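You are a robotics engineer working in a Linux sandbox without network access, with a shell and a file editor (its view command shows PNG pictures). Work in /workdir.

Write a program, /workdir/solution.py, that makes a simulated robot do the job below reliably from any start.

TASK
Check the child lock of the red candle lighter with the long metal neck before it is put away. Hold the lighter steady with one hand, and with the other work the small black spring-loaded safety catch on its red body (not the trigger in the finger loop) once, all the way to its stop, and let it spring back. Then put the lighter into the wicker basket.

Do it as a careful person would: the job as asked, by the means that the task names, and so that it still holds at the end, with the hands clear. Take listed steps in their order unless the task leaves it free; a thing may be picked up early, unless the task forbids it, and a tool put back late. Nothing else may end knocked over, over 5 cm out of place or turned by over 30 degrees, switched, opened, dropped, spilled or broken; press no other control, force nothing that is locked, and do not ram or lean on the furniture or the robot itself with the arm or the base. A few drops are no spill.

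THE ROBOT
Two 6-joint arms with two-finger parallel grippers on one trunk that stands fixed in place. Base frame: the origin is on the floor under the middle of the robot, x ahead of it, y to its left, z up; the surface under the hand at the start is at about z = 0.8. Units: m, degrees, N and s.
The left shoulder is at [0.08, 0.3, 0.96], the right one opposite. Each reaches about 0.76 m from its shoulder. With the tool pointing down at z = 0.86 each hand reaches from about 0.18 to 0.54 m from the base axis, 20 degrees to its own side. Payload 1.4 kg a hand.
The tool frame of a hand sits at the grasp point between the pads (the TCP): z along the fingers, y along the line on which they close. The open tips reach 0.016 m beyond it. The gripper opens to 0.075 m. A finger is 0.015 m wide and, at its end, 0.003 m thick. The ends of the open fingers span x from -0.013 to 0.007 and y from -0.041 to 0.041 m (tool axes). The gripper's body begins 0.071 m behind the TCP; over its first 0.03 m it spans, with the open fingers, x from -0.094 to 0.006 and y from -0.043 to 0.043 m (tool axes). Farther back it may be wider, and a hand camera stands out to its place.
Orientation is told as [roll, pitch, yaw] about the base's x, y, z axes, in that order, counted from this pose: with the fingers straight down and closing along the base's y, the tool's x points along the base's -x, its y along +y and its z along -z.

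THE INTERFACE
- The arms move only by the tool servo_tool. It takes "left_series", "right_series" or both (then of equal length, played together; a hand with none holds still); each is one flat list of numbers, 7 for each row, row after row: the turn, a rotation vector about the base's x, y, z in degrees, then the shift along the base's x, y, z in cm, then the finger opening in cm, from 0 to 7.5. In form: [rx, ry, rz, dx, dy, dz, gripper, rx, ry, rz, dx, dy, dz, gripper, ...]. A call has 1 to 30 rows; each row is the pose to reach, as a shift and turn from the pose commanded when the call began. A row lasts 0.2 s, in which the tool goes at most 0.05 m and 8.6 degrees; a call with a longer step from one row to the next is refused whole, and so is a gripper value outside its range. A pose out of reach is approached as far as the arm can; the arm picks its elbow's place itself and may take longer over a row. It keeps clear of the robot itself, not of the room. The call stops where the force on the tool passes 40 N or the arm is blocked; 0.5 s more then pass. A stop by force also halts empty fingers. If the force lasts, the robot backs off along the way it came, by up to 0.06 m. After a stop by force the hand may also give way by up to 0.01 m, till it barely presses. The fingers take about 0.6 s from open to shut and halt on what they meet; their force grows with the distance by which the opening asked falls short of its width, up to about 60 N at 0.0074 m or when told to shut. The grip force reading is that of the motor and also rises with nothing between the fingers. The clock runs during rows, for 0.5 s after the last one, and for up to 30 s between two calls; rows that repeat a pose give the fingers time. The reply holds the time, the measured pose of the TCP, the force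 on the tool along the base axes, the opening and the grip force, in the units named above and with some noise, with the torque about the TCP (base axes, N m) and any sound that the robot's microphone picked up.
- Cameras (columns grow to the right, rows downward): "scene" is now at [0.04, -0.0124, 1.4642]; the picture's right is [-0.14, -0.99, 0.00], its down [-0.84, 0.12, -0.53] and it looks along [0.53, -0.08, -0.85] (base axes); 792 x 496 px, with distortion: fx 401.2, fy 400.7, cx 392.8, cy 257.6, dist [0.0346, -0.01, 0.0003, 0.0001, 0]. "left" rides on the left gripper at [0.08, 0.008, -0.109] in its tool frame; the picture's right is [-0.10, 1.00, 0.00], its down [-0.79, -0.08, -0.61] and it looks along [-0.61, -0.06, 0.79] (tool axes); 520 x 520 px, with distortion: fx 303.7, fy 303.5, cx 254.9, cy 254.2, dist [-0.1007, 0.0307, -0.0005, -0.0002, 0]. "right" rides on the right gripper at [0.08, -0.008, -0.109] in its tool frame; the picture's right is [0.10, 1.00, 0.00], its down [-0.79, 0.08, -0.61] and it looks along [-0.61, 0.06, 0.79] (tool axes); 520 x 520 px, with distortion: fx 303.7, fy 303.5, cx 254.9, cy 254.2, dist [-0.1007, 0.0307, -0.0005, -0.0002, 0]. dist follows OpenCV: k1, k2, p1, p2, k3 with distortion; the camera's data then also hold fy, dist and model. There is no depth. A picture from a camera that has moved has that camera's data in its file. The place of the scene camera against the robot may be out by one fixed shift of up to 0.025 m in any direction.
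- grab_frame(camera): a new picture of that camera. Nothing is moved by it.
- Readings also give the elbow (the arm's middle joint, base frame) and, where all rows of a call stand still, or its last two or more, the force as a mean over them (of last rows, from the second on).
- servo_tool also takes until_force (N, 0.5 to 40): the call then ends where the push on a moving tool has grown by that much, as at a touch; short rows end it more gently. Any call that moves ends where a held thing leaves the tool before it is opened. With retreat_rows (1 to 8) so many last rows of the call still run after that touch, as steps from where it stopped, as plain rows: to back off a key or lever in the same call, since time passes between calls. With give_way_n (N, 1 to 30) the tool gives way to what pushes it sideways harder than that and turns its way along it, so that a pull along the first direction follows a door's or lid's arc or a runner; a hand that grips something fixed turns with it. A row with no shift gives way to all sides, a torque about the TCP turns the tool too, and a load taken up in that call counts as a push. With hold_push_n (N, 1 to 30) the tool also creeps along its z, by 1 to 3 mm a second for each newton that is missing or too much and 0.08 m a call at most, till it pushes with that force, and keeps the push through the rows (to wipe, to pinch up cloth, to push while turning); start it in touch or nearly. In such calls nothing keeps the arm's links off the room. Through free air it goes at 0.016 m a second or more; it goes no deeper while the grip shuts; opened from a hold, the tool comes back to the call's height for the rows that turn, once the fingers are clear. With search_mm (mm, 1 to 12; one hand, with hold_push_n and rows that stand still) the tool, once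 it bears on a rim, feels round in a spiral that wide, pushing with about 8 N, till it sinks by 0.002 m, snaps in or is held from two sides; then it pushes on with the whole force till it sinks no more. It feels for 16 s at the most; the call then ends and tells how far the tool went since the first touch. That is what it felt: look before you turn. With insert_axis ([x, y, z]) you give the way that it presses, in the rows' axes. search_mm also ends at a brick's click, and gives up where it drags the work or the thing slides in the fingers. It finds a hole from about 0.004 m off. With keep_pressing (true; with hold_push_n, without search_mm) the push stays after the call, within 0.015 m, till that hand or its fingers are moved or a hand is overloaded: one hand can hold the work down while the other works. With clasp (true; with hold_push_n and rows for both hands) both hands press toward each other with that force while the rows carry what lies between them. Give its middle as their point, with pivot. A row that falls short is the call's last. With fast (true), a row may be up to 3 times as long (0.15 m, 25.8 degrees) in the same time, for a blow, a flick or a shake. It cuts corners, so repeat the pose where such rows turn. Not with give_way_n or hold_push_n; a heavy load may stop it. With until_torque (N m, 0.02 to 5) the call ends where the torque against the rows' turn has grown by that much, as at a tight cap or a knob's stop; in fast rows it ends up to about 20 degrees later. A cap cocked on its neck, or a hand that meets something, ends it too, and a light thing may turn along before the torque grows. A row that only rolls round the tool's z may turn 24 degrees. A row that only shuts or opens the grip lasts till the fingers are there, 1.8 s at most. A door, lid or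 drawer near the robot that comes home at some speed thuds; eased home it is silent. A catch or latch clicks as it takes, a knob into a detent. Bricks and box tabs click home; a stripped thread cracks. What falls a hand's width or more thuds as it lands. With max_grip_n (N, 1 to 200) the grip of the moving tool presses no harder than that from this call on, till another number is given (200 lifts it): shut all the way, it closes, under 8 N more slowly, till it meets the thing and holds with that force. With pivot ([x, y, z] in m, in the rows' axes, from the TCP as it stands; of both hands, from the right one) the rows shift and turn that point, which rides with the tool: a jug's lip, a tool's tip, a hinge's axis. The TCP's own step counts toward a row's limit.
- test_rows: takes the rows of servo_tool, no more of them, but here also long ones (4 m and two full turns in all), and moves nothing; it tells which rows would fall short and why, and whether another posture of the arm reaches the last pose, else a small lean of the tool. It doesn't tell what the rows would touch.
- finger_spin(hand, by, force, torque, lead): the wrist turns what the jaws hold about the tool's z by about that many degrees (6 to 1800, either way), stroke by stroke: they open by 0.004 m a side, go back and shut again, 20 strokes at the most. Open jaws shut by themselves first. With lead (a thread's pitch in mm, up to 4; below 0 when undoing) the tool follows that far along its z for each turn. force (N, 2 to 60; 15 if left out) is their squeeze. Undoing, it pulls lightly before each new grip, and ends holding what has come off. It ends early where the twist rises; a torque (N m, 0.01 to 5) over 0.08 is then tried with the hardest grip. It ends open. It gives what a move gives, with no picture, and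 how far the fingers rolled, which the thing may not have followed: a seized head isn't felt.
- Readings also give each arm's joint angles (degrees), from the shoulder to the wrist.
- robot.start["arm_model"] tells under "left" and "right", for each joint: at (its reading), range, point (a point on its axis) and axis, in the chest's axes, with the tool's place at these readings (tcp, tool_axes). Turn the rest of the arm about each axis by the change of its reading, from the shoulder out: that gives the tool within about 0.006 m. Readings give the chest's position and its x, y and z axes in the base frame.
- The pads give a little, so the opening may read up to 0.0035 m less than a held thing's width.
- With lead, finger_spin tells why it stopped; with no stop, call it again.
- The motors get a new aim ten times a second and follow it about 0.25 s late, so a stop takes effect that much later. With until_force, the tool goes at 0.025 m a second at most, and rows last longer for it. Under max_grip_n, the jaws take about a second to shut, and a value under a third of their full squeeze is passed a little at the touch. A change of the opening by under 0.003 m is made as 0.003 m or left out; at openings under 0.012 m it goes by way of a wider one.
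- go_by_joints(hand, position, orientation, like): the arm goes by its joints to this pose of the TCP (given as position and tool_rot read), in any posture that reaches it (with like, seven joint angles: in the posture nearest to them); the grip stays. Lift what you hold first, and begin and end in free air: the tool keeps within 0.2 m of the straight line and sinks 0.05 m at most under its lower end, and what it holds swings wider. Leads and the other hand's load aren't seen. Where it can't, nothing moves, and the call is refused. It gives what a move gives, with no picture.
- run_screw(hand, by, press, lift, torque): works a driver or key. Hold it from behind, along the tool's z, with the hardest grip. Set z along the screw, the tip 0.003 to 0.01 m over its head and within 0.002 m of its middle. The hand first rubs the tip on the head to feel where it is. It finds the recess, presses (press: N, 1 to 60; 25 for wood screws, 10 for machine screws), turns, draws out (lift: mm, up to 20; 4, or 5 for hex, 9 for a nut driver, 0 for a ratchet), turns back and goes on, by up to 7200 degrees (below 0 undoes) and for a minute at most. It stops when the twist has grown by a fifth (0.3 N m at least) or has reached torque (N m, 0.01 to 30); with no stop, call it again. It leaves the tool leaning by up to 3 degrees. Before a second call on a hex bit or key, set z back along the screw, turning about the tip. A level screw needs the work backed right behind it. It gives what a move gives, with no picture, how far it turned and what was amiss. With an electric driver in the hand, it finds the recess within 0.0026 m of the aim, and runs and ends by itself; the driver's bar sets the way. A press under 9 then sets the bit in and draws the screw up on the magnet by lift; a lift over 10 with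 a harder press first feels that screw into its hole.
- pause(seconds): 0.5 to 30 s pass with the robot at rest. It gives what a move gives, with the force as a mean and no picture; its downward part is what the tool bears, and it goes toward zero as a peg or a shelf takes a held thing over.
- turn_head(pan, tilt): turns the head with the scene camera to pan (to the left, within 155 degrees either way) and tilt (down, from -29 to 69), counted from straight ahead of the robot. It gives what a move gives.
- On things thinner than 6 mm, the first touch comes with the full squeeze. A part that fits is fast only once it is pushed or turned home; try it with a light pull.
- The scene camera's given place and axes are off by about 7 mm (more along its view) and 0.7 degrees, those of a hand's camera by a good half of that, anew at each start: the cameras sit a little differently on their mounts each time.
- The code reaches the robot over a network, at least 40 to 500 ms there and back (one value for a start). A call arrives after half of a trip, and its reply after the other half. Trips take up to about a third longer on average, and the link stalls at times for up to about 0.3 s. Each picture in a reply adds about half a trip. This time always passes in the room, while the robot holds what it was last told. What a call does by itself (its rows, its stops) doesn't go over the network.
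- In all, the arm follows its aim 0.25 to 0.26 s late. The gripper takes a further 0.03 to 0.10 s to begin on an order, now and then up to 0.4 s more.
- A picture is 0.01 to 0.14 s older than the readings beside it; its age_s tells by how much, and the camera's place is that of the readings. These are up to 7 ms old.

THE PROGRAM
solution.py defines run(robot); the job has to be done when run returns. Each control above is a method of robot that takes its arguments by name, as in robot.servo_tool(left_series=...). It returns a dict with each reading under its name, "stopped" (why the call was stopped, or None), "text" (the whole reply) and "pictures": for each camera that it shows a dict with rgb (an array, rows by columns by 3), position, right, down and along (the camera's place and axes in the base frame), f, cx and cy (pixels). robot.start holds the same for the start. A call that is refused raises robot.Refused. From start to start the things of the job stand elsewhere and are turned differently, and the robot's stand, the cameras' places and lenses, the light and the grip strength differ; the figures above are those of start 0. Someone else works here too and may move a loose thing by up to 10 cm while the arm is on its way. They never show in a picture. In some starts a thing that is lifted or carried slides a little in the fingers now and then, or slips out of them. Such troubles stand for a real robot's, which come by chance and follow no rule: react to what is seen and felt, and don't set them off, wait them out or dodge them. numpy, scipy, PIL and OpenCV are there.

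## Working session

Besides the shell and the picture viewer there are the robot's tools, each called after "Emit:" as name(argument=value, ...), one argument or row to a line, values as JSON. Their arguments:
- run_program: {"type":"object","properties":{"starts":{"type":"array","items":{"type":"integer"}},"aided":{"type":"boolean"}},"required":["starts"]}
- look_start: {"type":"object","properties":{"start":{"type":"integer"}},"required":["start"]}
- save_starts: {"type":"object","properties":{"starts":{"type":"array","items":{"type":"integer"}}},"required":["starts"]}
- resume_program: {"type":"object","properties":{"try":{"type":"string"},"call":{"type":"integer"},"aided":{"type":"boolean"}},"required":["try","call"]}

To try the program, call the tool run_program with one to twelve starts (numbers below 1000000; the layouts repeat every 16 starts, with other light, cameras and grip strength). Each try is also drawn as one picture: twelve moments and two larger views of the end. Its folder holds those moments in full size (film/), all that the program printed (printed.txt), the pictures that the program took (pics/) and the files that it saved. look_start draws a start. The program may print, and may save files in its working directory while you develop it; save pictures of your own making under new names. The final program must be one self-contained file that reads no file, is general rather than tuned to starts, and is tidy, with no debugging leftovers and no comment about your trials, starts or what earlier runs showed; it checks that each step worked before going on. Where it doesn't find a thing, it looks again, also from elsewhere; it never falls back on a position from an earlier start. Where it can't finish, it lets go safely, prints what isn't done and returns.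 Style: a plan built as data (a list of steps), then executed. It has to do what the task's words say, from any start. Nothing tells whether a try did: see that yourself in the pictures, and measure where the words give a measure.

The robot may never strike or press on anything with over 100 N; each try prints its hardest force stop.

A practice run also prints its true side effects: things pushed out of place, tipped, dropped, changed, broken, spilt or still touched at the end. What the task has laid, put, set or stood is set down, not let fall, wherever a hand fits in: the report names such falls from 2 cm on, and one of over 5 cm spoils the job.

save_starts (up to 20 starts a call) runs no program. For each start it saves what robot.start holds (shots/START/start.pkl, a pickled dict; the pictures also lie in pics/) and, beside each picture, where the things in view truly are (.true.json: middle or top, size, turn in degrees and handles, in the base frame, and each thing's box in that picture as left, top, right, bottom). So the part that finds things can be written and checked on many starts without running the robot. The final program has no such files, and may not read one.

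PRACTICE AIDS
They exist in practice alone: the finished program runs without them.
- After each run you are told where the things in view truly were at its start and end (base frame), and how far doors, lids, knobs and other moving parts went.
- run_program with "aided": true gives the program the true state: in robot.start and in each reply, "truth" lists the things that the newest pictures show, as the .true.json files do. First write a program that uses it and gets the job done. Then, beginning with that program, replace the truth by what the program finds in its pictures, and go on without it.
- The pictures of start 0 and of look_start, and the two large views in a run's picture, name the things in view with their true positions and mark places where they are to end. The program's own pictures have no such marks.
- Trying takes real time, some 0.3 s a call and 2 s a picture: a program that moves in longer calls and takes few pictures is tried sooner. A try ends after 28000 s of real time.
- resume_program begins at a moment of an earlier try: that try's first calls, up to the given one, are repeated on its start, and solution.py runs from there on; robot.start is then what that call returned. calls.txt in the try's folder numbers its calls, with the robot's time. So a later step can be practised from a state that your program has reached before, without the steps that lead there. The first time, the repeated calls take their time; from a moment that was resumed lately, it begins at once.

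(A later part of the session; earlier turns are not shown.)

```bash
cd /workdir && cat dev/build.sh && cat src/10_head.py src/15_dbg.py src/20_vision.py
```

```text
#!/bin/bash
cd /workdir
if [ "$1" = final ]; then cat src/*.py | grep -v '#D$' > solution.py; else cat src/*.py dev/harness.py > solution.py; fi
python -m pyflakes solution.py 2>/dev/null | head; python -c "import ast;ast.parse(open('/workdir/solution.py').read())"; wc -l solution.py
"""Check the child lock of the candle lighter, then lay the lighter in the wicker basket.

One hand holds the lighter on the table by its neck. The other sets one fingertip behind the safety catch
and one in front of the body and closes, which slides the catch to its stop; it then opens, and the catch
springs back. The lighter is taken by its neck, carried to the basket and set down on the basket's floor.
The scene camera finds the things; the hands' cameras steer the fingers and check each result.

Lengths are in metres and angles in radians, unless a name or a comment says otherwise.
"""
import collections
import functools
import itertools
from dataclasses import dataclass, replace
from typing import Callable

import cv2
import numpy as np
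from scipy import ndimage
from scipy.optimize import least_squares
from scipy.spatial.distance import cdist
from scipy.spatial.transform import Rotation

HANDS = ("left", "right")
SIDE = {"left": 1, "right": -1}
UP = np.array([0.0, 0.0, 1.0])
TABLE_Z = 0.8
OPEN = 0.075
FINGERTIP = np.array([0.0058, 0.0, 0.0163])
FINGERTIP_HALF_THICKNESS = 0.002
# Cross-sections of a finger: tool z, the least tool x, and the thickness.
FINGER_SECTIONS = ((0.016, -0.004, 0.003), (0.0, -0.02, 0.007), (-0.02, -0.045, 0.016), (-0.048, -0.09, 0.026))

# The lighter's frame: origin where the neck leaves the body, x along the neck, z up, the loop at -y.
BODY_HALF = np.array([0.0517, 0.0133, 0.0105])
BODY_ROUNDING = 0.007
LOOP = np.array([[-57.1, -13.0, 0], [-50.6, -32.8, 0], [-46.3, -37.2, 0],
                 [-10.6, -37.2, 0], [-6.3, -32.8, 0], [-2.2, -13.0, 0]]) / 1000
LOOP_RADIUS = 0.0022
MIDDLE = np.array([0.017, -0.0135, 0.0])
NECK_LENGTH = 0.137
NECK_RADIUS = 0.004
CATCH_CENTRE = np.array([-0.033, 0.0, 0.0123])
CATCH_HALF = np.array([0.006, 0.0051, 0.0021])
CATCH_ROUNDING = 0.0011
CATCH_TRAVEL = 0.012
# The ways in which it can lie, as its roll about the neck and the neck's height; the first has the catch on top.
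RESTS = ((0.0, 0.0105), (np.radians(160), 0.015), (np.radians(180), 0.0144), (np.radians(-90), 0.0133))

# Half length and half width of the basket's outside at the rim and at the foot.
BASKET_RIM = np.array([0.178, 0.122])
BASKET_FOOT = np.array([0.163, 0.104])
BASKET_HEIGHT = 0.13
BASKET_ROUNDING = 0.027
BASKET_WALL = 0.012
BASKET_FLOOR = 0.008


class Trouble(Exception):
    """A step did not have the result that the next one needs; `blame` counts against the grasp that was chosen."""
    blame = 0.5


class Blocked(Trouble):
    """A hand can't get to its work in the way that was chosen."""
    blame = 1


class Slipped(Trouble):
    """The fingers have lost the lighter."""
    blame = 0

    def __init__(self):
        super().__init__("the lighter has slipped out of the fingers")


# ---------------------------------------------------------------- geometry

def unit(vector):
    return np.asarray(vector, float) / np.linalg.norm(vector)


def turn(rotation_vector):
    return Rotation.from_rotvec(rotation_vector).as_matrix()


def turn_between(start, end):
    return Rotation.from_matrix(end @ start.T).as_rotvec()


def wrap(angle, period=2 * np.pi):
    return (angle + period / 2) % period - period / 2


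@dataclass(frozen=True)
class Pose:
    """A frame: its origin p and its axes, the columns of R."""
    p: np.ndarray
    R: np.ndarray

    @classmethod
    def level(cls, x, y, z, yaw):
        return cls(np.array([x, y, z], float), turn(UP * yaw))

    @property
    def yaw(self):
        return np.arctan2(self.R[1, 0], self.R[0, 0])

    def outer(self, points):
        return np.asarray(points) @ self.R.T + self.p

    def inner(self, points):
        return (np.asarray(points) - self.p) @ self.R

    def __matmul__(self, other):
        return Pose(self.R @ other.p + self.p, self.R @ other.R)

    def inverse(self):
        return Pose(-self.p @ self.R, self.R.T)

    def shifted(self, shift):
        return Pose(self.p + shift, self.R)

    def turned(self, rotation_vector, pivot):
        axes = turn(rotation_vector)
        return Pose(pivot + axes @ (self.p - pivot), axes @ self.R)

    def toward(self, other, share):
        return Pose(self.p + share * (other.p - self.p), turn(share * turn_between(self.R, other.R)) @ self.R)


def box_distance(points, half, rounding):
    """Signed distance from points to a rounded box about the origin."""
    beyond = np.abs(points) - (half - rounding)
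    return np.linalg.norm(np.maximum(beyond, 0), axis=-1) + np.minimum(beyond.max(-1), 0) - rounding


def red_parts_misses(origin, directions):
    """By how much rays in the lighter's frame pass outside its body and finger loop, or inside them."""
    from_middle = origin + [BODY_HALF[0], 0, 0]
    aim = -directions @ from_middle
    for reach in (0.056, 0.014, 0.0035):
        depths = aim[:, None] + reach * np.linspace(-1, 1, 9)
        distances = box_distance(from_middle + depths[..., None] * directions[:, None], BODY_HALF, BODY_ROUNDING)
        aim = depths[np.arange(len(aim)), distances.argmin(1)]
    corners = np.cross(directions, (LOOP - origin)[:, None])
    bars = np.diff(corners, axis=0)
    share = np.clip(-(corners[:-1] * bars).sum(-1) / np.maximum((bars ** 2).sum(-1), 1e-12), 0, 1)
    to_loop = np.linalg.norm(corners[:-1] + share[..., None] * bars, axis=-1).min(0) - LOOP_RADIUS
    return np.minimum(distances.min(1), to_loop)


def lying_frame(lighter):
    """The frame with the lighter's origin and heading whose z is up, whichever side the lighter lies on."""
    return Pose.level(*lighter.p, lighter.yaw)


def at_rest(lighter, floor, rest):
    """The lighter with its place and heading kept, lying on a floor in one of the ways it can."""
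    roll, height = rest
    return Pose(np.r_[lighter.p[:2], floor + height], turn(UP * lighter.yaw) @ turn([roll, 0, 0]))


def rest_of(lighter):
    """The way in which the lighter lies."""
    return min(RESTS, key=lambda rest: abs(wrap(rest[0] - np.arctan2(*lighter.R[2, 1:]))))


def basket_outside(points):
    """How far points in the basket's frame lie outside its wall, at their own height."""
    share = np.clip(points[..., 2:] / BASKET_HEIGHT, 0, 1)
    return box_distance(points[..., :2], BASKET_FOOT + share * (BASKET_RIM - BASKET_FOOT), BASKET_ROUNDING)


DBG_LEVEL = 1  #D
def DBG(*a, level=1):  #D
    if level <= DBG_LEVEL: print('   ', *a)  #D
# ---------------------------------------------------------------- vision

class View:
    """A picture with the camera that took it."""

    def __init__(self, picture, correction=Pose(np.zeros(3), np.eye(3))):
        self.rgb = picture["rgb"].astype(np.float32)
        axes = np.column_stack([picture[name] for name in ("right", "down", "along")])
        self.pose = correction @ Pose(np.array(picture["position"]), Rotation.from_matrix(axes).as_matrix())
        self.matrix = np.array([[picture["f"], 0, picture["cx"]],
                                [0, picture.get("fy", picture["f"]), picture["cy"]], [0, 0, 1.0]])
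        self.dist = np.array(picture.get("dist", np.zeros(5)), float)

    def project(self, points):
        """Pixels of points in the base frame; far outside the picture for those out of view."""
        local = self.pose.inner(points)
        x, y = np.moveaxis(local[..., :2] / np.maximum(local[..., 2:], 1e-6), -1, 0)
        k1, k2, p1, p2, k3 = self.dist
        r2 = np.minimum(x * x + y * y, 3.0)
        gain = 1 + r2 * (k1 + r2 * (k2 + r2 * k3))
        bent = np.stack([x * gain + 2 * p1 * x * y + p2 * (r2 + 2 * x * x),
                         y * gain + p1 * (r2 + 2 * y * y) + 2 * p2 * x * y], -1)
        return np.where(r2[..., None] < 3.0, bent * np.diag(self.matrix)[:2] + self.matrix[:2, 2], -1e3)

    def rays(self, pixels):
        """Unit directions in the base frame through pixels."""
        flat = cv2.undistortPoints(np.array(pixels, float).reshape(-1, 1, 2), self.matrix, self.dist)[:, 0]
        directions = np.c_[flat, np.ones(len(flat))] @ self.pose.R.T
        return directions / np.linalg.norm(directions, axis=1, keepdims=True)

    def on_plane(self, pixels, height):
        directions = self.rays(pixels)
        return self.pose.p + directions * ((height - self.pose.p[2]) / directions[:, 2:])

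    def balanced(self):
        """Red, green and blue, scaled so that the bright, nearly grey surfaces are white."""
        smooth = cv2.GaussianBlur(self.rgb, (0, 0), 0.7)
        colours = smooth[::4, ::4].reshape(-1, 3)
        grey = colours[(np.ptp(colours, axis=1) < 0.3 * colours.max(1)) & (colours.max(1) < 250)]
        bright = grey[grey.sum(1) >= np.percentile(grey.sum(1), 75)] if len(grey) else colours
        return np.moveaxis(smooth / np.maximum(np.median(bright, axis=0), 1), -1, 0)


def sample(image, pixels):
    """Values of a one-channel image at pixels, 0 outside it."""
    return ndimage.map_coordinates(image, [pixels[..., 1], pixels[..., 0]], order=1)


def find_fingertip(view, expected):
    """The pixel at the very end of the dark finger that points up the picture near the expected one."""
    left, top = np.round(expected).astype(int) - 30
    patch = cv2.GaussianBlur(view.rgb.max(2), (0, 0), 0.8)[top:top + 70, left:left + 60]
    finger, ground = np.percentile(patch, [5, 75])
    dark = patch < (finger + ground) / 2
    labels, _ = ndimage.label(dark)
    bottom = labels[-1][labels[-1] > 0]
    if ground < 1.8 * finger or not len(bottom):
        return None
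    shape = labels == np.bincount(bottom).argmax()
    first = np.argmax(shape.any(1))
    if not 6 < first < 54 or shape[first + 5].sum() > 18 or shape[first + 12].sum() > 28:
        return None
    cover = np.clip((ground - patch) / (ground - finger), 0, 1) * ndimage.binary_dilation(shape, iterations=2)
    end = cover[first - 2:first + 5]
    column = (end.sum(0) @ np.arange(60)) / end.sum()
    rows_covered = end[:, int(round(column)) - 1:int(round(column)) + 2].mean(1).sum()
    return np.array([left + column, top + first + 4.5 - rows_covered])


def mount_error(view, tool, gap):
    """How far the hand camera sits from its given place, in tool axes, told from the open fingertips."""
    tips = tool.outer([FINGERTIP + [0, side * (gap / 2 + FINGERTIP_HALF_THICKNESS), 0] for side in (-1, 1)])
    seen = [find_fingertip(view, pixel) for pixel in view.project(tips)]
    if any(pixel is None for pixel in seen):
        return None
    fit = least_squares(lambda shift: (view.project(tips - tool.R @ shift) - seen).ravel(), np.zeros(3), x_scale=1e-3)
    return fit.x if np.abs(fit.fun).max() < 2.5 and np.linalg.norm(fit.x) < 0.015 else None


def finger_mask(view, tool, gap):
    """The pixels that a hand's own fingers may cover in its camera."""
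    mask = np.zeros(view.rgb.shape[:2], np.uint8)
    for side, (near, far) in itertools.product((-1, 1), zip(FINGER_SECTIONS, FINGER_SECTIONS[1:])):
        corners = [[x, side * (gap / 2 + y), z] for z, back, thickness in (near, far)
                   for x in (0.0065, back) for y in (0, thickness)]
        cv2.fillConvexPoly(mask, cv2.convexHull(np.round(view.project(tool.outer(corners))).astype(np.int32)), 1)
    rail = view.project(tool.outer([[-0.01, -0.04, -0.05], [-0.01, 0.04, -0.05]]))
    mask[int(rail[:, 1].min()):] = 1
    return ndimage.binary_dilation(mask, iterations=3)


class RedParts:
    """What a view shows of dark red things: their mask, and sub-pixel points on their outline."""

    def __init__(self, view, hidden=None):
        red, green, blue = view.balanced()
        self.view = view
        self.hidden = np.zeros(red.shape, bool) if hidden is None else hidden
        self.brightness = red
        self.strength = np.clip(red + blue - 2 * green, 0, None)
        bluish = blue > 0.95 * green - 0.015
        core = bluish & (red > 1.55 * green) & (red > 1.25 * blue) & (self.strength > 0.03 + 0.18 * red)
        fringe = bluish & (red > 1.18 * green) & (red > 1.08 * blue) & (self.strength > 0.015 + 0.15 * red)
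        self.mask = ndimage.binary_propagation(ndimage.binary_opening(core, np.ones((2, 2))), mask=fringe)

    def outline(self, near):
        """Pixels where the red ends within the mask `near`, and the brightness just beyond each."""
        contours, _ = cv2.findContours((self.mask & near).astype(np.uint8), cv2.RETR_LIST, cv2.CHAIN_APPROX_NONE)
        if not contours:
            return np.zeros((0, 2)), np.zeros(0)
        pixels = np.vstack(contours)[:, 0].astype(float)
        soft = cv2.GaussianBlur(self.mask.astype(np.float32), (0, 0), 1.2)
        outward = -np.stack([sample(slope, pixels) for slope in np.gradient(soft)[::-1]], -1)
        outward /= np.maximum(np.linalg.norm(outward, axis=1, keepdims=True), 1e-6)
        steps = np.arange(-3.5, 3.6, 0.5)
        across = pixels[:, None] + steps[:, None] * outward[:, None]
        profile = sample(self.strength, across)
        inside, outside = profile[:, :8].max(1), profile[:, -3:].mean(1)
        level = (inside + outside) / 2
        last = len(steps) - 1 - np.argmax(profile[:, ::-1] >= level[:, None], axis=1)
        rows, after = np.arange(len(pixels)), np.minimum(last + 1, len(steps) - 1)
        drop = np.maximum(profile[rows, last] - profile[rows, after], 1e-6)
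        reach = steps[last] + 0.5 * np.clip((profile[rows, last] - level) / drop, 0, 1)
        free = sample((~self.hidden).astype(np.float32), across).min(1) > 0.99
        good = free & (outside < 0.45 * inside) & (last < after)
        beyond = sample(self.brightness, across[:, -1]) / np.maximum(sample(self.brightness, across[:, 3]), 1e-6)
        return (pixels + reach[:, None] * outward)[good], beyond[good]


@functools.lru_cache(maxsize=None)
def lighter_template(yaw, roll, cell):
    """A weight for each cell of a map about the body's middle: for it on the red parts, against it beside them."""
    offsets = np.arange(-26, 27) * cell
    cells = np.stack(np.broadcast_arrays(offsets[:, None], offsets[None, :], -10.0), -1).reshape(-1, 3)
    axes = turn(UP * yaw) @ turn([roll, 0, 0])
    misses = red_parts_misses(UP @ axes * 10 - [BODY_HALF[0], 0, 0], cells @ axes / 10).reshape(53, 53)
    template = np.where(misses < 0.002, 1.0, np.where((misses > 0.006) & (misses < 0.016), -0.6, 0.0))
    return (template / (template > 0).sum()).astype(np.float32)


def rough_lighter_poses(red, floor, rests):
    """Poses, best first, at which the lighter's outline from above covers the red seen just over a floor."""
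    cell = 0.003
    xs, ys = np.arange(0.10, 0.90, cell), np.arange(-0.50, 0.50, cell)
    grid = np.stack(np.broadcast_arrays(xs[:, None], ys[None, :], floor + BODY_HALF[2] + 0.002), -1)
    pixels = red.view.project(grid)
    open_view = sample((~red.hidden).astype(np.float32), pixels)
    evidence = (sample(red.mask.astype(np.float32), pixels) * 1.25 - 0.25) * open_view
    found = []
    for rest, yaw in itertools.product(rests, np.radians(np.arange(0, 360, 6))):
        score = cv2.filter2D(evidence, -1, lighter_template(yaw, rest[0], cell))
        middle = Pose.level(*grid[np.unravel_index(score.argmax(), score.shape)], yaw)
        found.append((score.max(), at_rest(middle.shifted(middle.R[:, 0] * BODY_HALF[0]), floor, rest)))
    found.sort(key=lambda item: -item[0])
    poses = []
    for score, pose in found:
        unlike = all(abs(wrap(pose.yaw - other.yaw)) > 0.6 or pose.p[2] != other.p[2] for other in poses)
        if score > max(0.25, 0.5 * found[0][0]) and unlike:
            poses.append(pose)
    return poses[:2 * len(rests)]


@dataclass(frozen=True)
class Sighting:
    """The lighter as the view has it, the further turn that the camera truly has, and the pose that follows.

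    `quality` is the share of the outline that fits; `support` also grows with the outline's length.
    """
    seen: Pose
    twist: np.ndarray
    pose: Pose
    quality: float
    support: float


def fit_lighter(red, guess, spreads, pivot):
    """Fits the outline of the red parts, allowing for a camera that is turned a little about the pivot.

    The spreads tell how far the guess's height, its yaw and the camera's turn may be off.
    """
    view = red.view
    box = np.array(list(itertools.product((-0.125, 0.02), (-0.06, 0.035), (-0.02, 0.02))))
    near = np.zeros(red.mask.shape, np.uint8)
    cv2.fillConvexPoly(near, cv2.convexHull(np.round(view.project(guess.outer(box))).astype(np.int32)), 1)
    pixels, beyond = red.outline(near > 0)
    if len(pixels) < 40:
        return Sighting(guess, np.zeros(3), guess, 0.0, 0.0)
    every = max(1, len(pixels) // 220)
    directions, on_light = view.rays(pixels[::every]), beyond[::every] > 0.8
    pixel_size = np.linalg.norm(guess.p - view.pose.p) / view.matrix[0, 0]

    def poses_of(values):
        pose = Pose(guess.p + values[:3], turn(UP * values[3]) @ guess.R)
        return pose.turned(-values[4:], pivot), pose

    def misses(values):
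        seen, _ = poses_of(values)
        return red_parts_misses(seen.inner(view.pose.p), directions @ seen.R) / pixel_size

    def residuals(values, tolerance):
        miss = misses(values) / tolerance
        priors = np.r_[values[2] / spreads[0], values[3] / spreads[1], values[4:] / spreads[2]]
        return np.r_[np.where(on_light, 0.5, 0.25) * miss / np.sqrt(1 + miss ** 2 / 2), priors]

    values = np.zeros(7)
    for tolerance in (6.0, 2.0, 0.7):
        values = least_squares(residuals, values, args=(tolerance,), x_scale=[1e-3] * 3 + [1e-2] * 4,
                               max_nfev=12, ftol=1e-3).x
    close = np.abs(misses(values)) < 0.85 + 0.0003 / pixel_size
    quality = np.average(close, weights=np.where(on_light, 1.0, 0.2))
    seen, pose = poses_of(values)
    return Sighting(seen, values[4:], pose, quality, quality ** 2 * len(pixels))


def best_sighting(red, guesses, spreads, pivot):
    """The best of the fits that start from these guesses, or None if none is good."""
    sightings = [fit_lighter(red, guess, spreads, pivot) for guess in guesses]
    return max((one for one in sightings if one.quality > 0.6), key=lambda one: one.support, default=None)


def find_lighter(red, guesses):
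    """The lighter's pose near one of these guesses in a view from afar, or None."""
    sighting = best_sighting(red, guesses, (0.001, 1.0, 0.001), red.view.pose.p)
    return sighting and sighting.pose


def red_share(red, lighter, along, across):
    """The share of red in what a view shows of a strip along the lighter; None if it shows too little."""
    strip = np.stack(np.broadcast_arrays(along[:, None], [-across, 0, across], 0.004), -1).reshape(-1, 3)
    pixels = red.view.project(lighter.outer(strip))
    showing = pixels[sample((~red.hidden).astype(np.float32), pixels) > 0.99]
    return sample(red.mask.astype(np.float32), showing).mean() if len(showing) > 9 else None


def shows_neck_at(red, lighter, along):
    """Whether a view agrees with this pose: red along the body, and none at this place on the neck."""
    body = red_share(red, lighter, np.r_[-0.095:-0.045:0.004, -0.02:-0.006:0.002], 0.007)
    neck = red_share(red, lighter, along + np.r_[0:0.02:0.002], 0.003)
    DBG('shows', body, neck)  #D
    return (body is None or body > 0.25) and (neck is None or neck < 0.25)


def catch_travel(red, lighter):
    """How far the catch's front edge stands ahead of its place of rest, or None where it doesn't show."""
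    rest, top = CATCH_CENTRE[0] + CATCH_HALF[0], CATCH_CENTRE[2] + CATCH_HALF[2] - CATCH_ROUNDING / 2
    along = np.arange(-0.009, rest - 0.005, -0.0002)
    points = np.stack(np.broadcast_arrays(along[:, None], np.linspace(-0.003, 0.003, 5), top), -1)
    profile = sample(red.strength, red.view.project(lighter.outer(points))).mean(1)
    level = profile[:20].max() / 2
    dark = np.nonzero((profile < level) & (np.arange(len(along)) > profile[:20].argmax()))[0]
    return along[dark[0]] - rest if level > 0.04 and len(dark) else None
```

```bash
cd /workdir && cat src/22_basket.py src/23_table.py src/30_arm.py src/50_motion.py
```

```text
def wicker_mask(view):
    """The pixels of the largest tan, woven patch in a view."""
    red, green, blue = view.balanced()
    tan = cv2.GaussianBlur((red - blue) / np.maximum(red + blue, 0.05), (0, 0), 1.0) > 0.2
    tan &= cv2.GaussianBlur(green - blue - 0.25 * (red - blue), (0, 0), 1.0) > 0
    labels, count = ndimage.label(ndimage.binary_opening(ndimage.binary_closing(tan, iterations=2), iterations=3))
    if not count:
        return np.zeros(tan.shape, bool)
    weave = np.abs(red - cv2.GaussianBlur(red, (0, 0), 3.0)) > 0.03
    return ndimage.binary_fill_holes(labels == 1 + np.argmax(ndimage.sum(weave, labels, range(1, count + 1))))


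def hull_outline(mask):
    """Pixels of a mask's outline that lie on its convex hull, clear of the picture's border."""
    contours, _ = cv2.findContours(mask.astype(np.uint8), cv2.RETR_EXTERNAL, cv2.CHAIN_APPROX_NONE)
    if not contours:
        return np.zeros((0, 2))
    pixels = np.vstack(contours)[:, 0]
    hull = cv2.convexHull(pixels)
    free = ndimage.binary_erosion(np.ones_like(mask), iterations=6)
    return np.array([pixel for pixel in pixels[::4].astype(float) if free[int(pixel[1]), int(pixel[0])]
                     and cv2.pointPolygonTest(hull, tuple(pixel), True) < 4]).reshape(-1, 2)


def basket_misses(basket, origin, directions):
    """By how much rays pass outside the basket's silhouette, or inside it."""
    origin, directions = basket.inner(origin), directions @ basket.R
    heights = np.linspace(0.004, BASKET_HEIGHT - BASKET_WALL / 2, 12)
    depths = (heights - origin[2]) / np.minimum(directions[:, 2:], -1e-3)
    return basket_outside(origin + depths[..., None] * directions[:, None]).min(1) * np.abs(directions[:, 2])


def basket_agreement(basket, origin, directions):
    return np.mean(np.abs(basket_misses(basket, origin, directions)) < 0.005)


def fit_basket(view, pixels, guess, spreads):
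    """Fits the silhouette to outline pixels, from a guess whose x, y, z and yaw are off by about `spreads`."""
    directions = view.rays(pixels)

    def unpack(values):
        return Pose(guess.p + values[:3], turn(UP * values[3]) @ guess.R)

    def residuals(values, tolerance):
        miss = basket_misses(unpack(values), view.pose.p, directions) / tolerance
        return np.r_[0.5 * miss / np.sqrt(1 + miss ** 2 / 2), values / spreads]

    values = np.zeros(4)
    for tolerance in (0.03, 0.008, 0.003):
        values = least_squares(residuals, values, args=(tolerance,), x_scale=[1e-3] * 3 + [1e-2], max_nfev=15).x
    return unpack(values), basket_agreement(unpack(values), view.pose.p, directions)


def find_basket(view):
    """The pose of the middle of the basket's foot in a view that shows most of it, or None."""
    mask = wicker_mask(view)
    pixels = hull_outline(mask)
    if len(pixels) < 50:
        return None
    x, y = view.on_plane([np.argwhere(mask).mean(0)[::-1]], TABLE_Z + BASKET_HEIGHT / 2)[0, :2]
    fits = [fit_basket(view, pixels, Pose.level(x, y, TABLE_Z, yaw), [0.1, 0.1, 0.015, 1.0])
            for yaw in np.radians([0, 45, 90, 135])]
    basket, quality = max(fits, key=lambda fit: fit[1])
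    return basket if quality > 0.7 else None


def follow_basket(view, basket, spheres):
    """The basket's pose in a view in which these spheres may hide part of it: as before, unless it has moved."""
    pixels = hull_outline(wicker_mask(view))
    if len(pixels):
        toward = spheres[:, :3] - view.pose.p
        beside = np.linalg.norm(np.cross(view.rays(pixels)[:, None], toward), axis=-1) - spheres[:, 3]
        pixels = pixels[beside.min(1) > 0.012]
    if len(pixels) < 25:
        return basket
    guesses = [basket] + [basket.shifted(basket.R[:, 0] * along) for along in (-0.06, 0.06)]
    moved, quality = max((fit_basket(view, pixels, guess, [0.1, 0.1, 0.001, 0.1]) for guess in guesses),
                         key=lambda fit: fit[1])
    before = basket_agreement(basket, view.pose.p, view.rays(pixels))
    DBG('basket', len(pixels), 'agrees %.2f refit %.2f' % (before, quality), (moved.p - basket.p) * 1000)  #D
    return moved if quality > max(0.7, before + 0.15) else basket


def in_basket(basket, lighter):
    """Whether the lighter's body lies within the basket's walls."""
    return bool(np.all(basket_outside(basket.inner(lighter.outer([[-0.08, 0, 0], [-0.02, 0, 0]]))) < 0))


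def find_table_edge(view, place, height):
    """The x at which the light table top ends between a place on it and the robot."""
    xs = np.arange(place[0], place[0] - 0.25, -0.002)
    grid = np.stack(np.broadcast_arrays(xs[:, None], place[1] + np.linspace(-0.26, 0.26, 53), height), -1)
    brightness = np.log(np.maximum(sample(view.rgb.mean(2), view.project(grid)), 1))
    drop = np.median(brightness[:-5] - brightness[5:], axis=1)
    sharp = np.nonzero(drop > 0.2)[0]
    return xs[sharp[0] + 3] if len(sharp) else xs[-1]


# ---------------------------------------------------------------- the arms and the room they need

TRUNK_RADIUS = 0.12
SHOULDER = np.array([0.06, 0.3, 0.96])
SHOULDER_OFFSET, UPPER_ARM, FOREARM, WRIST_LINK = 0.02, 0.264, 0.2522, 0.074
ELBOW_OFFSET = np.radians(13.76)
WRIST_IN_TOOL = np.array([-0.044, 0.0, -0.1663])
JOINT_RANGES = np.radians([[-148, 173], [-88, 118], [-90, 175], [-88, 88], [2, 178], [-118, 118]])


def swung(direction, toward, angle):
    """A direction turned by an angle toward another that is square to it."""
    return np.cos(angle)[..., None] * direction + np.sin(angle)[..., None] * toward


def arm_plane(swing):
    """The outward direction and the normal of the upright plane in which an arm bends."""
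    ahead, left, _ = np.eye(3)
    return swung(ahead, left, swing), swung(left, -ahead, swing)


def joint_angles(hand, tool):
    """The six joint angles for a tool pose; for one that is too far away, the elbow is bent backward."""
    side = SIDE[hand]
    wrist = tool.outer(WRIST_IN_TOOL) - SHOULDER * [1, side, 1]
    swing = np.arctan2(wrist[1], wrist[0])
    outward, normal = arm_plane(swing)
    fingers = tool.R[:, 2]
    pitch = np.arctan2(fingers @ outward, fingers[2]) % (2 * np.pi)
    out, up = wrist @ outward - SHOULDER_OFFSET - WRIST_LINK * np.sin(pitch), wrist[2] - WRIST_LINK * np.cos(pitch)
    cosine = (out ** 2 + up ** 2 - UPPER_ARM ** 2 - FOREARM ** 2) / (2 * UPPER_ARM * FOREARM)
    bend = np.arccos(cosine) if cosine < 1 else -np.arccosh(cosine)
    lift = np.arctan2(out, up) - np.arctan2(FOREARM * np.sin(bend), UPPER_ARM + FOREARM * np.cos(bend))
    elbow = bend + ELBOW_OFFSET
    unrolled = swung(outward, -UP, pitch)
    roll = np.arctan2(-tool.R[:, 1] @ unrolled, tool.R[:, 0] @ unrolled)
    return np.array([-side * swing, lift, elbow, pitch - lift - elbow,
                     np.pi / 2 + side * np.arcsin(np.clip(fingers @ normal, -1, 1)), -side * roll])


def reach_slack(angles):
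    """About how far the tool may move before the arm is stretched or a joint is at its end."""
    bend = angles[..., 2] - ELBOW_OFFSET
    to_limit = np.minimum(angles - JOINT_RANGES[:, 0], JOINT_RANGES[:, 1] - angles).min(-1)
    return np.minimum(0.15 * to_limit, 0.095 * bend * np.abs(bend))


def arm_posture(hand, angles):
    """For rows of joint angles: tool poses, places of shoulder, elbow, forearm's end and wrist, and hinge axes."""
    side = SIDE[hand]
    swing, lift, elbow, nod, aside, roll = angles.T
    outward, normal = arm_plane(-side * swing)
    pitch, aside = lift + elbow + nod, side * (aside - np.pi / 2)
    links = [swung(UP, outward, angle) for angle in (lift, lift + elbow - ELBOW_OFFSET, pitch)]
    joints = np.cumsum([SHOULDER * [1, side, 1] + SHOULDER_OFFSET * outward,
                        UPPER_ARM * links[0], FOREARM * links[1], WRIST_LINK * links[2]], axis=0)
    hinge, across = swung(outward, -UP, pitch), swung(normal, -links[2], aside)
    axes = np.stack([swung(hinge, across, -side * roll), swung(across, -hinge, -side * roll),
                     swung(links[2], normal, aside)], -1)
    return Pose(joints[3] - axes @ WRIST_IN_TOOL, axes), joints, hinge


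def as_spheres(centres, radii):
    """Spheres as rows of x, y, z and radius."""
    return np.concatenate([centres, np.broadcast_to(radii, centres[..., :1].shape)], -1)


def chain(start, end, radius, count):
    return as_spheres(np.linspace(start, end, count, axis=-2), radius)


def placed(spheres, pose):
    return as_spheres(spheres[:, :3] @ np.swapaxes(pose.R, -1, -2) + pose.p[..., None, :], spheres[:, 3:])


@functools.lru_cache
def gripper_spheres(hand, gap):
    """Spheres in the tool frame that cover the fingers, their rail, the motor and the camera."""
    parts = [chain([-0.044, 0, -0.105], WRIST_IN_TOOL, 0.03, 4),
             chain([0.0, 0, -0.1], [0.08, 0.008 * SIDE[hand], -0.112], 0.012, 5),
             chain([0.08, 0.008 * SIDE[hand], -0.112], [0.086, 0.008 * SIDE[hand], -0.122], 0.018, 2)]
    for side in (-1, 1):
        for z, back, thickness in FINGER_SECTIONS:
            y = side * min(gap / 2 + thickness / 2, 0.04)
            parts.append(chain([0.006 - thickness / 2, y, z - thickness / 2],
                               [back + thickness / 2, y, z - thickness / 2], thickness / 2, 4))
        parts += [chain([-0.005, side * 0.031, z], [-0.082, side * 0.031, z], 0.014, 5) for z in (-0.063, -0.089)]
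        parts += [chain([x, side * 0.039, -0.052], [x, side * 0.039, -0.098], 0.005, 4) for x in (0.002, -0.09)]
    return np.vstack(parts)


LIGHTER_SPHERES = np.vstack([chain([-0.092, 0, 0], [-0.011, 0, 0], 0.0135, 6),
                             chain([-0.047, -0.034, 0], [-0.01, -0.034, 0], 0.004, 3),
                             chain([0.0, 0, 0], [NECK_LENGTH, 0, 0], NECK_RADIUS, 9)])


def basket_clearance(basket, spheres, side=0):
    """The least distance from spheres to the basket's wall; they belong outside it for side 1, inside for -1."""
    points = basket.inner(spheres[..., :3])
    aside, above = basket_outside(points) + BASKET_WALL / 2, points[..., 2] - (BASKET_HEIGHT - BASKET_WALL / 2)
    beyond = np.stack([side * aside if side else np.abs(aside), above])
    distances = np.hypot(*np.maximum(beyond, 0)) + np.minimum(beyond.max(0), 0)
    return np.min(distances - BASKET_WALL / 2 - spheres[..., 3], axis=-1)


def trunk_clearance(spheres):
    return np.min(np.hypot(spheres[..., 0], spheres[..., 1]) - spheres[..., 3], axis=-1) - TRUNK_RADIUS


def table_clearance(spheres):
    return np.min(spheres[..., 2] - spheres[..., 3], axis=-1) - TABLE_Z


def mutual_clearance(some, others):
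    rows = some.reshape(-1, 4)
    distances = (cdist(rows[:, :3], others[:, :3]) - others[:, 3]).min(1) - rows[:, 3]
    return distances.reshape(some.shape[:-1]).min(-1)


# ---------------------------------------------------------------- moving

class Arm:
    """One arm with its gripper and camera. Its poses are the true ones, as far as sight has corrected them."""

    def __init__(self, robot, hand, readings):
        self.robot, self.hand, self.readings = robot, hand, readings
        self.opening = self.free_opening = OPEN
        self.twist, self.shift = np.zeros(3), np.zeros(3)
        self.strain = 0.0
        self.has_sighted = False
        self.way_out = []
        self.mount = None
        self.learn_mount(robot.start["pictures"][hand])

    @property
    def reading(self):
        axes = Rotation.from_euler("xyz", self.readings[f"{self.hand}_tool_rot"], degrees=True).as_matrix()
        return Pose(np.array(self.readings[f"{self.hand}_position"]), axes @ np.diag([-1.0, 1.0, -1.0]))

    @property
    def tool(self):
        return self.reading.turned(self.twist, self.reading.p).shifted(self.shift)

    @property
    def aim(self):
        """The pose that the tool is told to take: lower than its own while it bears on something."""
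        return self.tool.shifted(-self.strain * UP)

    @property
    def gap(self):
        return max(self.readings[f"{self.hand}_finger_gap"], 0.0)

    @property
    def holds_neck(self):
        return self.opening == 0 and NECK_RADIUS < self.gap < 3 * NECK_RADIUS

    def learn_mount(self, picture):
        if self.mount is None and self.gap > 0.03:
            self.mount = mount_error(View(picture), self.reading, self.gap)

    def look(self):
        """A new view from the hand's camera, and the red in it."""
        picture = self.robot.grab_frame(camera=self.hand)["pictures"][self.hand]
        self.learn_mount(picture)
        mounted = self.tool @ Pose(np.zeros(3) if self.mount is None else self.mount, np.eye(3))
        view = View(picture, mounted @ self.reading.inverse())
        return RedParts(view, finger_mask(view, self.tool, self.gap))

    def play(self, way, **options):
        """Sends the tool through these poses; returns why it stopped early, or None."""
        start, self.strain = self.aim, 0.0
        for first in range(0, len(way), 30):
            poses = way[first:first + 30]
            rows = [[*np.degrees(turn(-self.twist) @ turn_between(start.R, pose.R)), *100 * (pose.p - start.p),
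                     100 * self.opening] for pose in poses]
            try:
                reply = self.robot.servo_tool(**{f"{self.hand}_series": np.ravel(rows).tolist()}, **options)
            except self.robot.Refused as refusal:
                raise Blocked(f"a move of the {self.hand} arm was refused: {refusal}") from refusal
            self.readings.update(reply)
            start = poses[-1]
            if reply["stopped"]:
                return reply["stopped"]
            if "out of reach" in reply["text"] and np.linalg.norm(self.tool.p - start.p) > 0.02:
                return "at the end of its reach"
        return None

    def follow(self, way):
        stopped = self.play(way + way[-1:])
        if stopped and self.opening == 0 and not self.holds_neck:
            raise Slipped
        if stopped:
            raise Blocked(f"the {self.hand} arm was {stopped}")

    def move(self, goal):
        self.follow(line(self.aim, goal))

    def press_toward(self, goal, **options):
        """Goes slowly to a pose just beyond a surface below, on which the soft arm then bears lightly."""
        way = line(self.aim, goal, 1 + int(np.linalg.norm(goal.p - self.aim.p) / 0.007))
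        stopped = self.play(way + [goal] * 2, **options)
        self.strain = 0.0 if stopped else np.clip(self.tool.p[2] - goal.p[2], 0, 0.04)
        DBG('press', 'strain %.0f' % (self.strain * 1000), stopped or '', self.readings[self.hand + '_wrist_force'], level=2)  #D
        return stopped

    def bear_down(self, floor):
        """Sinks to the pose `floor` and on till the arm stays behind its aim, then eases off again."""
        for depth in (0.015, 0.035):
            if self.press_toward(floor.shifted(-depth * UP)) or self.strain > 0.008:
                break
        DBG('bear down', depth, 'strain %.0f' % (self.strain * 1000), self.readings[self.hand + '_wrist_force'])  #D
        self.ease(0.4 * self.strain)

    def ease(self, strain):
        """Bears down with no more than this strain."""
        if self.strain > strain + 0.002:
            self.press_toward(self.tool.shifted(-strain * UP))

    def set_fingers(self, opening, force=200):
        self.opening = opening
        self.press_toward(self.aim, max_grip_n=force)

    def let_go(self):
        if self.opening < self.free_opening:
            self.set_fingers(self.free_opening)

    def back_out(self):
        """Leaves the place of work by the way the hand came."""
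        while self.way_out:
            self.play(line(self.aim, self.way_out.pop()))
```

```bash
cd /workdir && cat src/40_grasps.py
```

```text
# ---------------------------------------------------------------- grasps and ways

FINGERTIPS_MIDDLE = np.array([0.002, 0.0, 0.016])
NECK_OPENING = 0.04
RELEASE_OPENING = 0.028
PINCH_OPENING = 0.054
HOVER = 0.06
# The steadying hand takes the neck near its tip and leans away, which leaves the other one room at the catch.
HOLD_PLACE, HOLD_PITCH = 0.122, np.radians(35)
SETBACK_COST = 25
# Points of the lighter that belong over the table: the body's end, its middle of weight and the neck's held part.
SUPPORTED = np.array([[-0.095, 0, 0], [-0.03, 0, 0], [HOLD_PLACE, 0, 0]])
# For each facing, rows of a pitch and the stretch of the neck that may be taken at it: nearer to the body the
# fingers would meet it, and farther from it the camera wouldn't see it.
NECK_STRETCHES = {1: ((-0.15, 0.046, 0.048), (0.0, 0.038, 0.06), (0.3, 0.032, 0.11), (0.65, 0.032, 0.11)),
                  -1: ((-0.65, 0.034, 0.045), (0.0, 0.019, 0.045), (0.65, 0.019, 0.045))}


def fingertips_at(point, axes):
    return Pose(np.array(point) - axes @ FINGERTIPS_MIDDLE, axes)


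def raised(grasp, height):
    """A grasp drawn back to a height above it, across the lighter as far as its fingers lean that way."""
    return grasp.shifted(height * np.array([0, grasp.R[1, 2] / grasp.R[2, 2], 1]))


def neck_grasp(along, facing, pitch, roll):
    """Fingers astride the neck with their tips on the table, in the frame of the lighter as it lies.

    The camera is on the side of the neck's tip for facing 1, on the side of the body for -1.
    """
    axes = turn([roll, 0, 0]) @ turn([0, pitch, 0]) @ np.diag([facing, -facing, -1.0])
    return raised(fingertips_at([along, 0, 0], axes), -BODY_HALF[2])


def free_neck_grasp(facing, values):
    """A grasp from which the camera sees the body: upright and near the neck's root where the values are small."""
    pitches, *ends = np.transpose(NECK_STRETCHES[facing])
    pitch = np.clip(values[1], pitches[0], pitches[-1])
    along = np.interp(values[0], [0, 1], [np.interp(pitch, pitches, end) for end in ends])
    return neck_grasp(along, facing, pitch, np.clip(values[2], -0.65, 0.65))


def grasp_slacks(room, lighter, grasp, gap=NECK_OPENING):
    """The distances left on the way down into a grasp."""
    return room.slacks([lying_frame(lighter) @ raised(grasp, height) for height in (0, HOVER / 2, HOVER)], gap)


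GRASP_SPREADS = [0.4, 0.12, 0.08]
GRASP_STARTS = [np.array(start) for start in itertools.product((0.0, 0.7), (0.0, -0.4, 0.4), (0.0, -0.5, 0.5))]


def catch_grasp(facing):
    """One fingertip on the body behind the catch, the other just over the neck in front of the body."""
    axes = turn([0, np.radians(8.5), 0]) @ np.array([[0, facing, 0], [facing, 0, 0], [0, 0, -1.0]])
    return fingertips_at([-0.02, 0, 0.009], axes)


def optimise(slacks, spreads, wanted, starts=None):
    """Values, small against their spreads, that bring all slacks up to the wanted ones: cost, values, slacks."""
    def residuals(values):
        return np.r_[np.maximum(wanted - slacks(values), 0).ravel() / 0.005, values / spreads]

    start = min(starts or [np.zeros(len(spreads))], key=lambda values: np.linalg.norm(residuals(values)))
    fit = least_squares(residuals, start, x_scale=spreads, max_nfev=30, ftol=3e-3)
    return fit.cost, fit.x, slacks(fit.x)


@dataclass(frozen=True)
class Room:
    """What a hand has to keep clear of: its joints' ends, the trunk, the table, the basket and the other arm.

    `twist` and `shift` lead from the tool's pose as it is read to its true one.
    """
    hand: str
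    twist: np.ndarray
    shift: np.ndarray
    basket: Pose
    table_edge: float
    other_arm: np.ndarray = None

    def joints(self, tool):
        return joint_angles(self.hand, tool.turned(-self.twist, tool.p).shifted(-self.shift))

    def posture(self, angles, gap):
        """The tool's true poses at these joint angles, and spheres that cover the arm with its gripper."""
        tool, joints, hinge = arm_posture(self.hand, angles)
        tool = Pose(tool.p + self.shift, turn(self.twist) @ tool.R)
        shoulder, elbow, forearm, wrist = joints - joints[3] + tool.p + tool.R @ WRIST_IN_TOOL
        return tool, np.concatenate([placed(gripper_spheres(self.hand, round(gap, 3)), tool),
                                     chain(shoulder, elbow, 0.05, 6), chain(elbow, forearm, 0.047, 8),
                                     chain(wrist, wrist - 0.055 * hinge, 0.036, 3)], -2)

    def spheres(self, tool, gap):
        return self.posture(self.joints(tool), gap)[1]

    def slacks(self, tools, gap, load=None):
        """The distances left at tool poses, the reach first; `load` is the held lighter's pose in the tool's frame."""
        angles = np.array([self.joints(tool) for tool in tools])
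        tools, spheres = self.posture(angles, gap)
        slacks = [np.minimum(reach_slack(angles), trunk_clearance(spheres)), basket_clearance(self.basket, spheres)]
        if load is not None:
            slacks.append(basket_clearance(self.basket, placed(LIGHTER_SPHERES, tools @ load), -1) + 0.005)
        if self.other_arm is not None:
            slacks.append(mutual_clearance(spheres, self.other_arm))
        return np.column_stack(slacks)

    def passing_slacks(self, angles, gap, load):
        """The distances left on a way through the air, each with the one wanted and the least that will do.

        A load is to stay low while it is near the table's edge.
        """
        tools, spheres = self.posture(angles, gap)
        slacks = [(reach_slack(angles), 0.025, 0.006),
                  (trunk_clearance(spheres), 0.025, 0.006),
                  (table_clearance(spheres), 0.05, 0.025),
                  (basket_clearance(self.basket, spheres, 1), 0.04, 0.015),
                  (mutual_clearance(spheres, self.other_arm), 0.05, 0.015)]
        if load is not None:
            held = placed(LIGHTER_SPHERES, tools @ load)
            x, _, z = held[:, 3, :3].T
            slacks += [(table_clearance(held), 0.035, 0.015),
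                       (basket_clearance(self.basket, held, 1), 0.035, 0.012),
                       ((x - self.table_edge - 0.5 * (z - TABLE_Z)) / 3, 0.017, -np.inf)]
        return [np.transpose(column) for column in zip(*slacks)]


def with_room(room, pose, gap):
    """A pose in the air, shifted sideways as far as it takes to leave the hand room on all sides."""
    _, shift, _ = optimise(lambda shift: room.slacks([pose.shifted([*shift, 0])], gap), [0.01, 0.01], 0.04)
    DBG('with room', shift * 1000, _ * 1000)  #D
    return pose.shifted([*shift, 0])


def strides_between(start, end):
    """The length of a move, counted in rows of an easy pace."""
    return max(np.linalg.norm(end.p - start.p) / 0.03, np.linalg.norm(turn_between(start.R, end.R)) / np.radians(6))


def line(start, end, count=1):
    """At least `count` poses on the straight way from start to end."""
    count = max(count, int(np.ceil(strides_between(start, end))))
    return [start.toward(end, step / count) for step in range(1, count + 1)]


def paced(poses):
    """Poses, a stride apart at most, on the way through these."""
    marks = np.cumsum([0] + [strides_between(*pair) + 1e-9 for pair in zip(poses, poses[1:])])
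    places = np.interp(np.linspace(0, marks[-1], int(marks[-1]) + 2)[1:-1], marks, np.arange(len(poses)))
    return [poses[int(place)].toward(poses[int(place) + 1], place % 1) for place in places] + poses[-1:]


def find_way(room, start, end, gap, load=None):
    """Tool poses from start to end: an even turn of the joints, with as much of a detour as is needed."""
    shares, orders = np.linspace(0, 1, 25), np.arange(1, 5)
    first, last = room.joints(start), room.joints(end)
    even, waves = first + np.outer(shares, last - first), np.sin(np.pi * np.outer(shares, orders))

    def angles_of(values):
        return even + waves @ values.reshape(-1, 6)

    def slacks(values):
        return room.passing_slacks(angles_of(values), gap, load)[0]

    at_ends, wanted, least = room.passing_slacks(even[[0, -1]], gap, load)
    growth = 0.01 * strides_between(start, end) * shares[:, None]
    wanted = np.minimum(wanted, np.minimum(at_ends[0] + growth, at_ends[1] + growth[::-1]))
    least = np.minimum(least, wanted - 0.008)
    middle = room.posture(even[len(even) // 2], gap)[0]
    for rise, back in ((0.0, 0.0), (0.1, 0.04), (0.2, 0.1)):
        detour = np.r_[room.joints(middle.shifted([-back, 0, rise])) - room.joints(middle), np.zeros(18)]
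        cost, values, left = optimise(slacks, np.repeat(0.3 / orders, 6), wanted, [detour])
        DBG('way', room.hand, 'cost %.1f' % cost, 'slack', left.min(0) * 1000, 'short', (left - wanted).min(0) * 1000, level=1 + (cost < 10))  #D
        if np.all(left > least):
            tools = room.posture(angles_of(values)[1:-1], gap)[0]
            return paced([start, *map(Pose, tools.p, tools.R), end])
    raise Blocked(f"the {room.hand} arm has no free way")


@dataclass(frozen=True)
class Take:
    """A hand with its grasp, under the name of the choice that led to it."""
    choice: tuple
    hand: str
    grasp: Pose


@dataclass(frozen=True)
class Check:
    """Who holds the lighter and who works the catch, where the lighter lies for it, and the room that is left."""
    hold: Take
    pinch: Take
    lighter: Pose
    slack: float


def plan_check(rooms, lighter, setbacks, may_move):
    """The best way for two hands to get at the lighter, where it lies or, if it may be moved, nearby."""
    plans = []
    for (holder, worker), facing in itertools.product(itertools.permutations(HANDS), (1, -1)):
        choice = "check", holder, facing

        def arrange(values):
            x, y, yaw = values[1:] if may_move else np.zeros(3)
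            return Check(Take(choice, holder, neck_grasp(HOLD_PLACE, 1, HOLD_PITCH, values[0])),
                         Take(choice, worker, catch_grasp(facing)),
                         lighter.turned(UP * yaw, lighter.p).shifted([x, y, 0]), 0)

        def slacks(values):
            check = arrange(values)
            hold, pinch = check.lighter @ check.hold.grasp, check.lighter @ check.pinch.grasp
            beside = replace(rooms[worker], other_arm=rooms[holder].spheres(hold, 0.0))
            down, over = beside.slacks([pinch, pinch.shifted(HOVER / 2 * UP)], PINCH_OPENING)
            return np.r_[rooms[holder].slacks([hold], NECK_OPENING)[0], down, over[0] + 0.015,
                         check.lighter.outer(SUPPORTED)[:, 0] - beside.table_edge + [0.02, -0.01, 0.015]]

        cost, values, left = optimise(slacks, [0.05, 0.03, 0.03, 0.3][:4 if may_move else 1], 0.035)
        plans.append((cost + SETBACK_COST * int(setbacks[choice]), replace(arrange(values), slack=left.min())))
    return min(plans, key=lambda plan: plan[0])[1]


def plan_shift(rooms, lighter, goal, setbacks):
    """A hand, and its grasp of the neck, that can slide the lighter to the goal."""
    plans = []
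    for hand, facing in itertools.product(HANDS, (1, -1)):
        def slacks(values):
            grasp = free_neck_grasp(facing, values)
            return np.array([grasp_slacks(rooms[hand], pose, grasp) for pose in (lighter, goal)])

        cost, values, left = optimise(slacks, GRASP_SPREADS, 0.03, GRASP_STARTS)
        take = Take(("shift", hand, facing), hand, free_neck_grasp(facing, values))
        if left.min() > 0.003:
            plans.append((cost + SETBACK_COST * int(setbacks[take.choice]), take))
    if not plans:
        raise Trouble("no hand can get at the lighter's neck")
    return min(plans, key=lambda plan: plan[0])[1]


def delivery_poses(basket, load, resting, values):
    """The tool's pose above the basket and the one at which the held lighter meets the basket's floor.

    `resting` is the turn in the basket's frame at which the lighter would lie flat along the basket. It may be
    rolled, and dipped a little so that the body's end meets the floor first.
    """
    along, across, yaw, roll, steepness, dip = values
    axes = turn(UP * yaw) @ turn([0, -np.clip(dip, 0, 0.22) * resting[0, 0], 0]) @ turn([roll, 0, 0]) @ resting
    lowest = np.min(LIGHTER_SPHERES[:, :3] @ axes[2] - LIGHTER_SPHERES[:, 3])
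    down = basket @ Pose(np.array([along, across, BASKET_FLOOR - lowest]), axes) @ load.inverse()
    way_up = (0.3 + steepness) * UP - (0.7 - steepness) * down.R[:, 2]
    return down.shifted(way_up / way_up[2] * (BASKET_HEIGHT + 0.025)), down


def delivery_slacks(room, load, resting, values):
    """The distances left on the way down into the basket; the reach counts for more than the others.

    The last one shrinks with the height by which the lighter's middle settles when it is let go.
    """
    above, down = delivery_poses(room.basket, load, resting, values)
    tools = [down.shifted(share * (above.p - down.p)) for share in (0.0, 0.3, 0.5, 0.7, 1.0)]
    settling = (down @ load).outer(MIDDLE)[2] - TABLE_Z - BASKET_FLOOR - BODY_HALF[2]
    return np.r_[(room.slacks(tools, RELEASE_OPENING, load) * [1.7, 1, 1]).ravel(), 0.06 - 2.5 * settling]


DELIVERY_SPREADS = [0.05, 0.03, 0.3, 0.25, 0.3, 0.05]
DELIVERY_STARTS = [np.array([along, 0.05 * roll, 0, roll, 0.2, 0.2 * abs(roll)])
                   for along in (-0.02, 0.02) for roll in (-0.75, -0.5, -0.25, 0, 0.25, 0.5, 0.75)]


def plan_carry(rooms, lighter, setbacks):
    """The hand and its grasp, and the lighter's turn in the basket, that leave the most room; None if none do."""
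    frame, plans = lying_frame(lighter), []
    for hand, facing in itertools.product(HANDS, (1, -1)):
        def pick_slacks(values):
            return grasp_slacks(rooms[hand], lighter, free_neck_grasp(facing, values)).ravel()

        _, pick, left = optimise(pick_slacks, GRASP_SPREADS, 0.03, GRASP_STARTS)
        for heading in (0, np.pi) if left.min() > 0.003 else ():
            resting = turn(UP * heading) @ frame.R.T @ lighter.R

            def slacks(values):
                load = (frame @ free_neck_grasp(facing, values)).inverse() @ lighter
                return np.r_[pick_slacks(values), delivery_slacks(rooms[hand], load, resting, values[3:])]

            starts = [np.r_[pick, start] for start in DELIVERY_STARTS]
            cost, values, left = optimise(slacks, GRASP_SPREADS + DELIVERY_SPREADS, 0.03, starts)
            swing = wrap(rooms[hand].basket.yaw + heading - lighter.yaw)
            take = Take(("carry", hand, facing, round(swing / np.pi)), hand, free_neck_grasp(facing, values))
            DBG('carry', hand, facing, 'swing %.0f' % np.degrees(swing), 'cost %.1f slack %.0f' % (cost, left.min() * 1000), np.round(values, 3), level=2)  #D
            if left.min() > 0:
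                cost += 1.5 * swing ** 2 + 2 * (facing > 0) + SETBACK_COST * int(setbacks[take.choice])
                plans.append((cost, (take, resting)))
    return min(plans, key=lambda plan: plan[0])[1] if plans else None


def plan_delivery(room, load, resting):
    """The tool's poses above the basket and on its floor for the lighter as it now sits in the fingers."""
    slacks = functools.partial(delivery_slacks, room, load, resting)
    _, values, left = optimise(slacks, DELIVERY_SPREADS, 0.03, DELIVERY_STARTS)
    DBG('delivery slack %.0f' % (left.min() * 1000), np.round(values, 3))  #D
    if left.min() < -0.005:
        raise Blocked("the hand doesn't reach the basket's floor")
    return delivery_poses(room.basket, load, resting, values)
```

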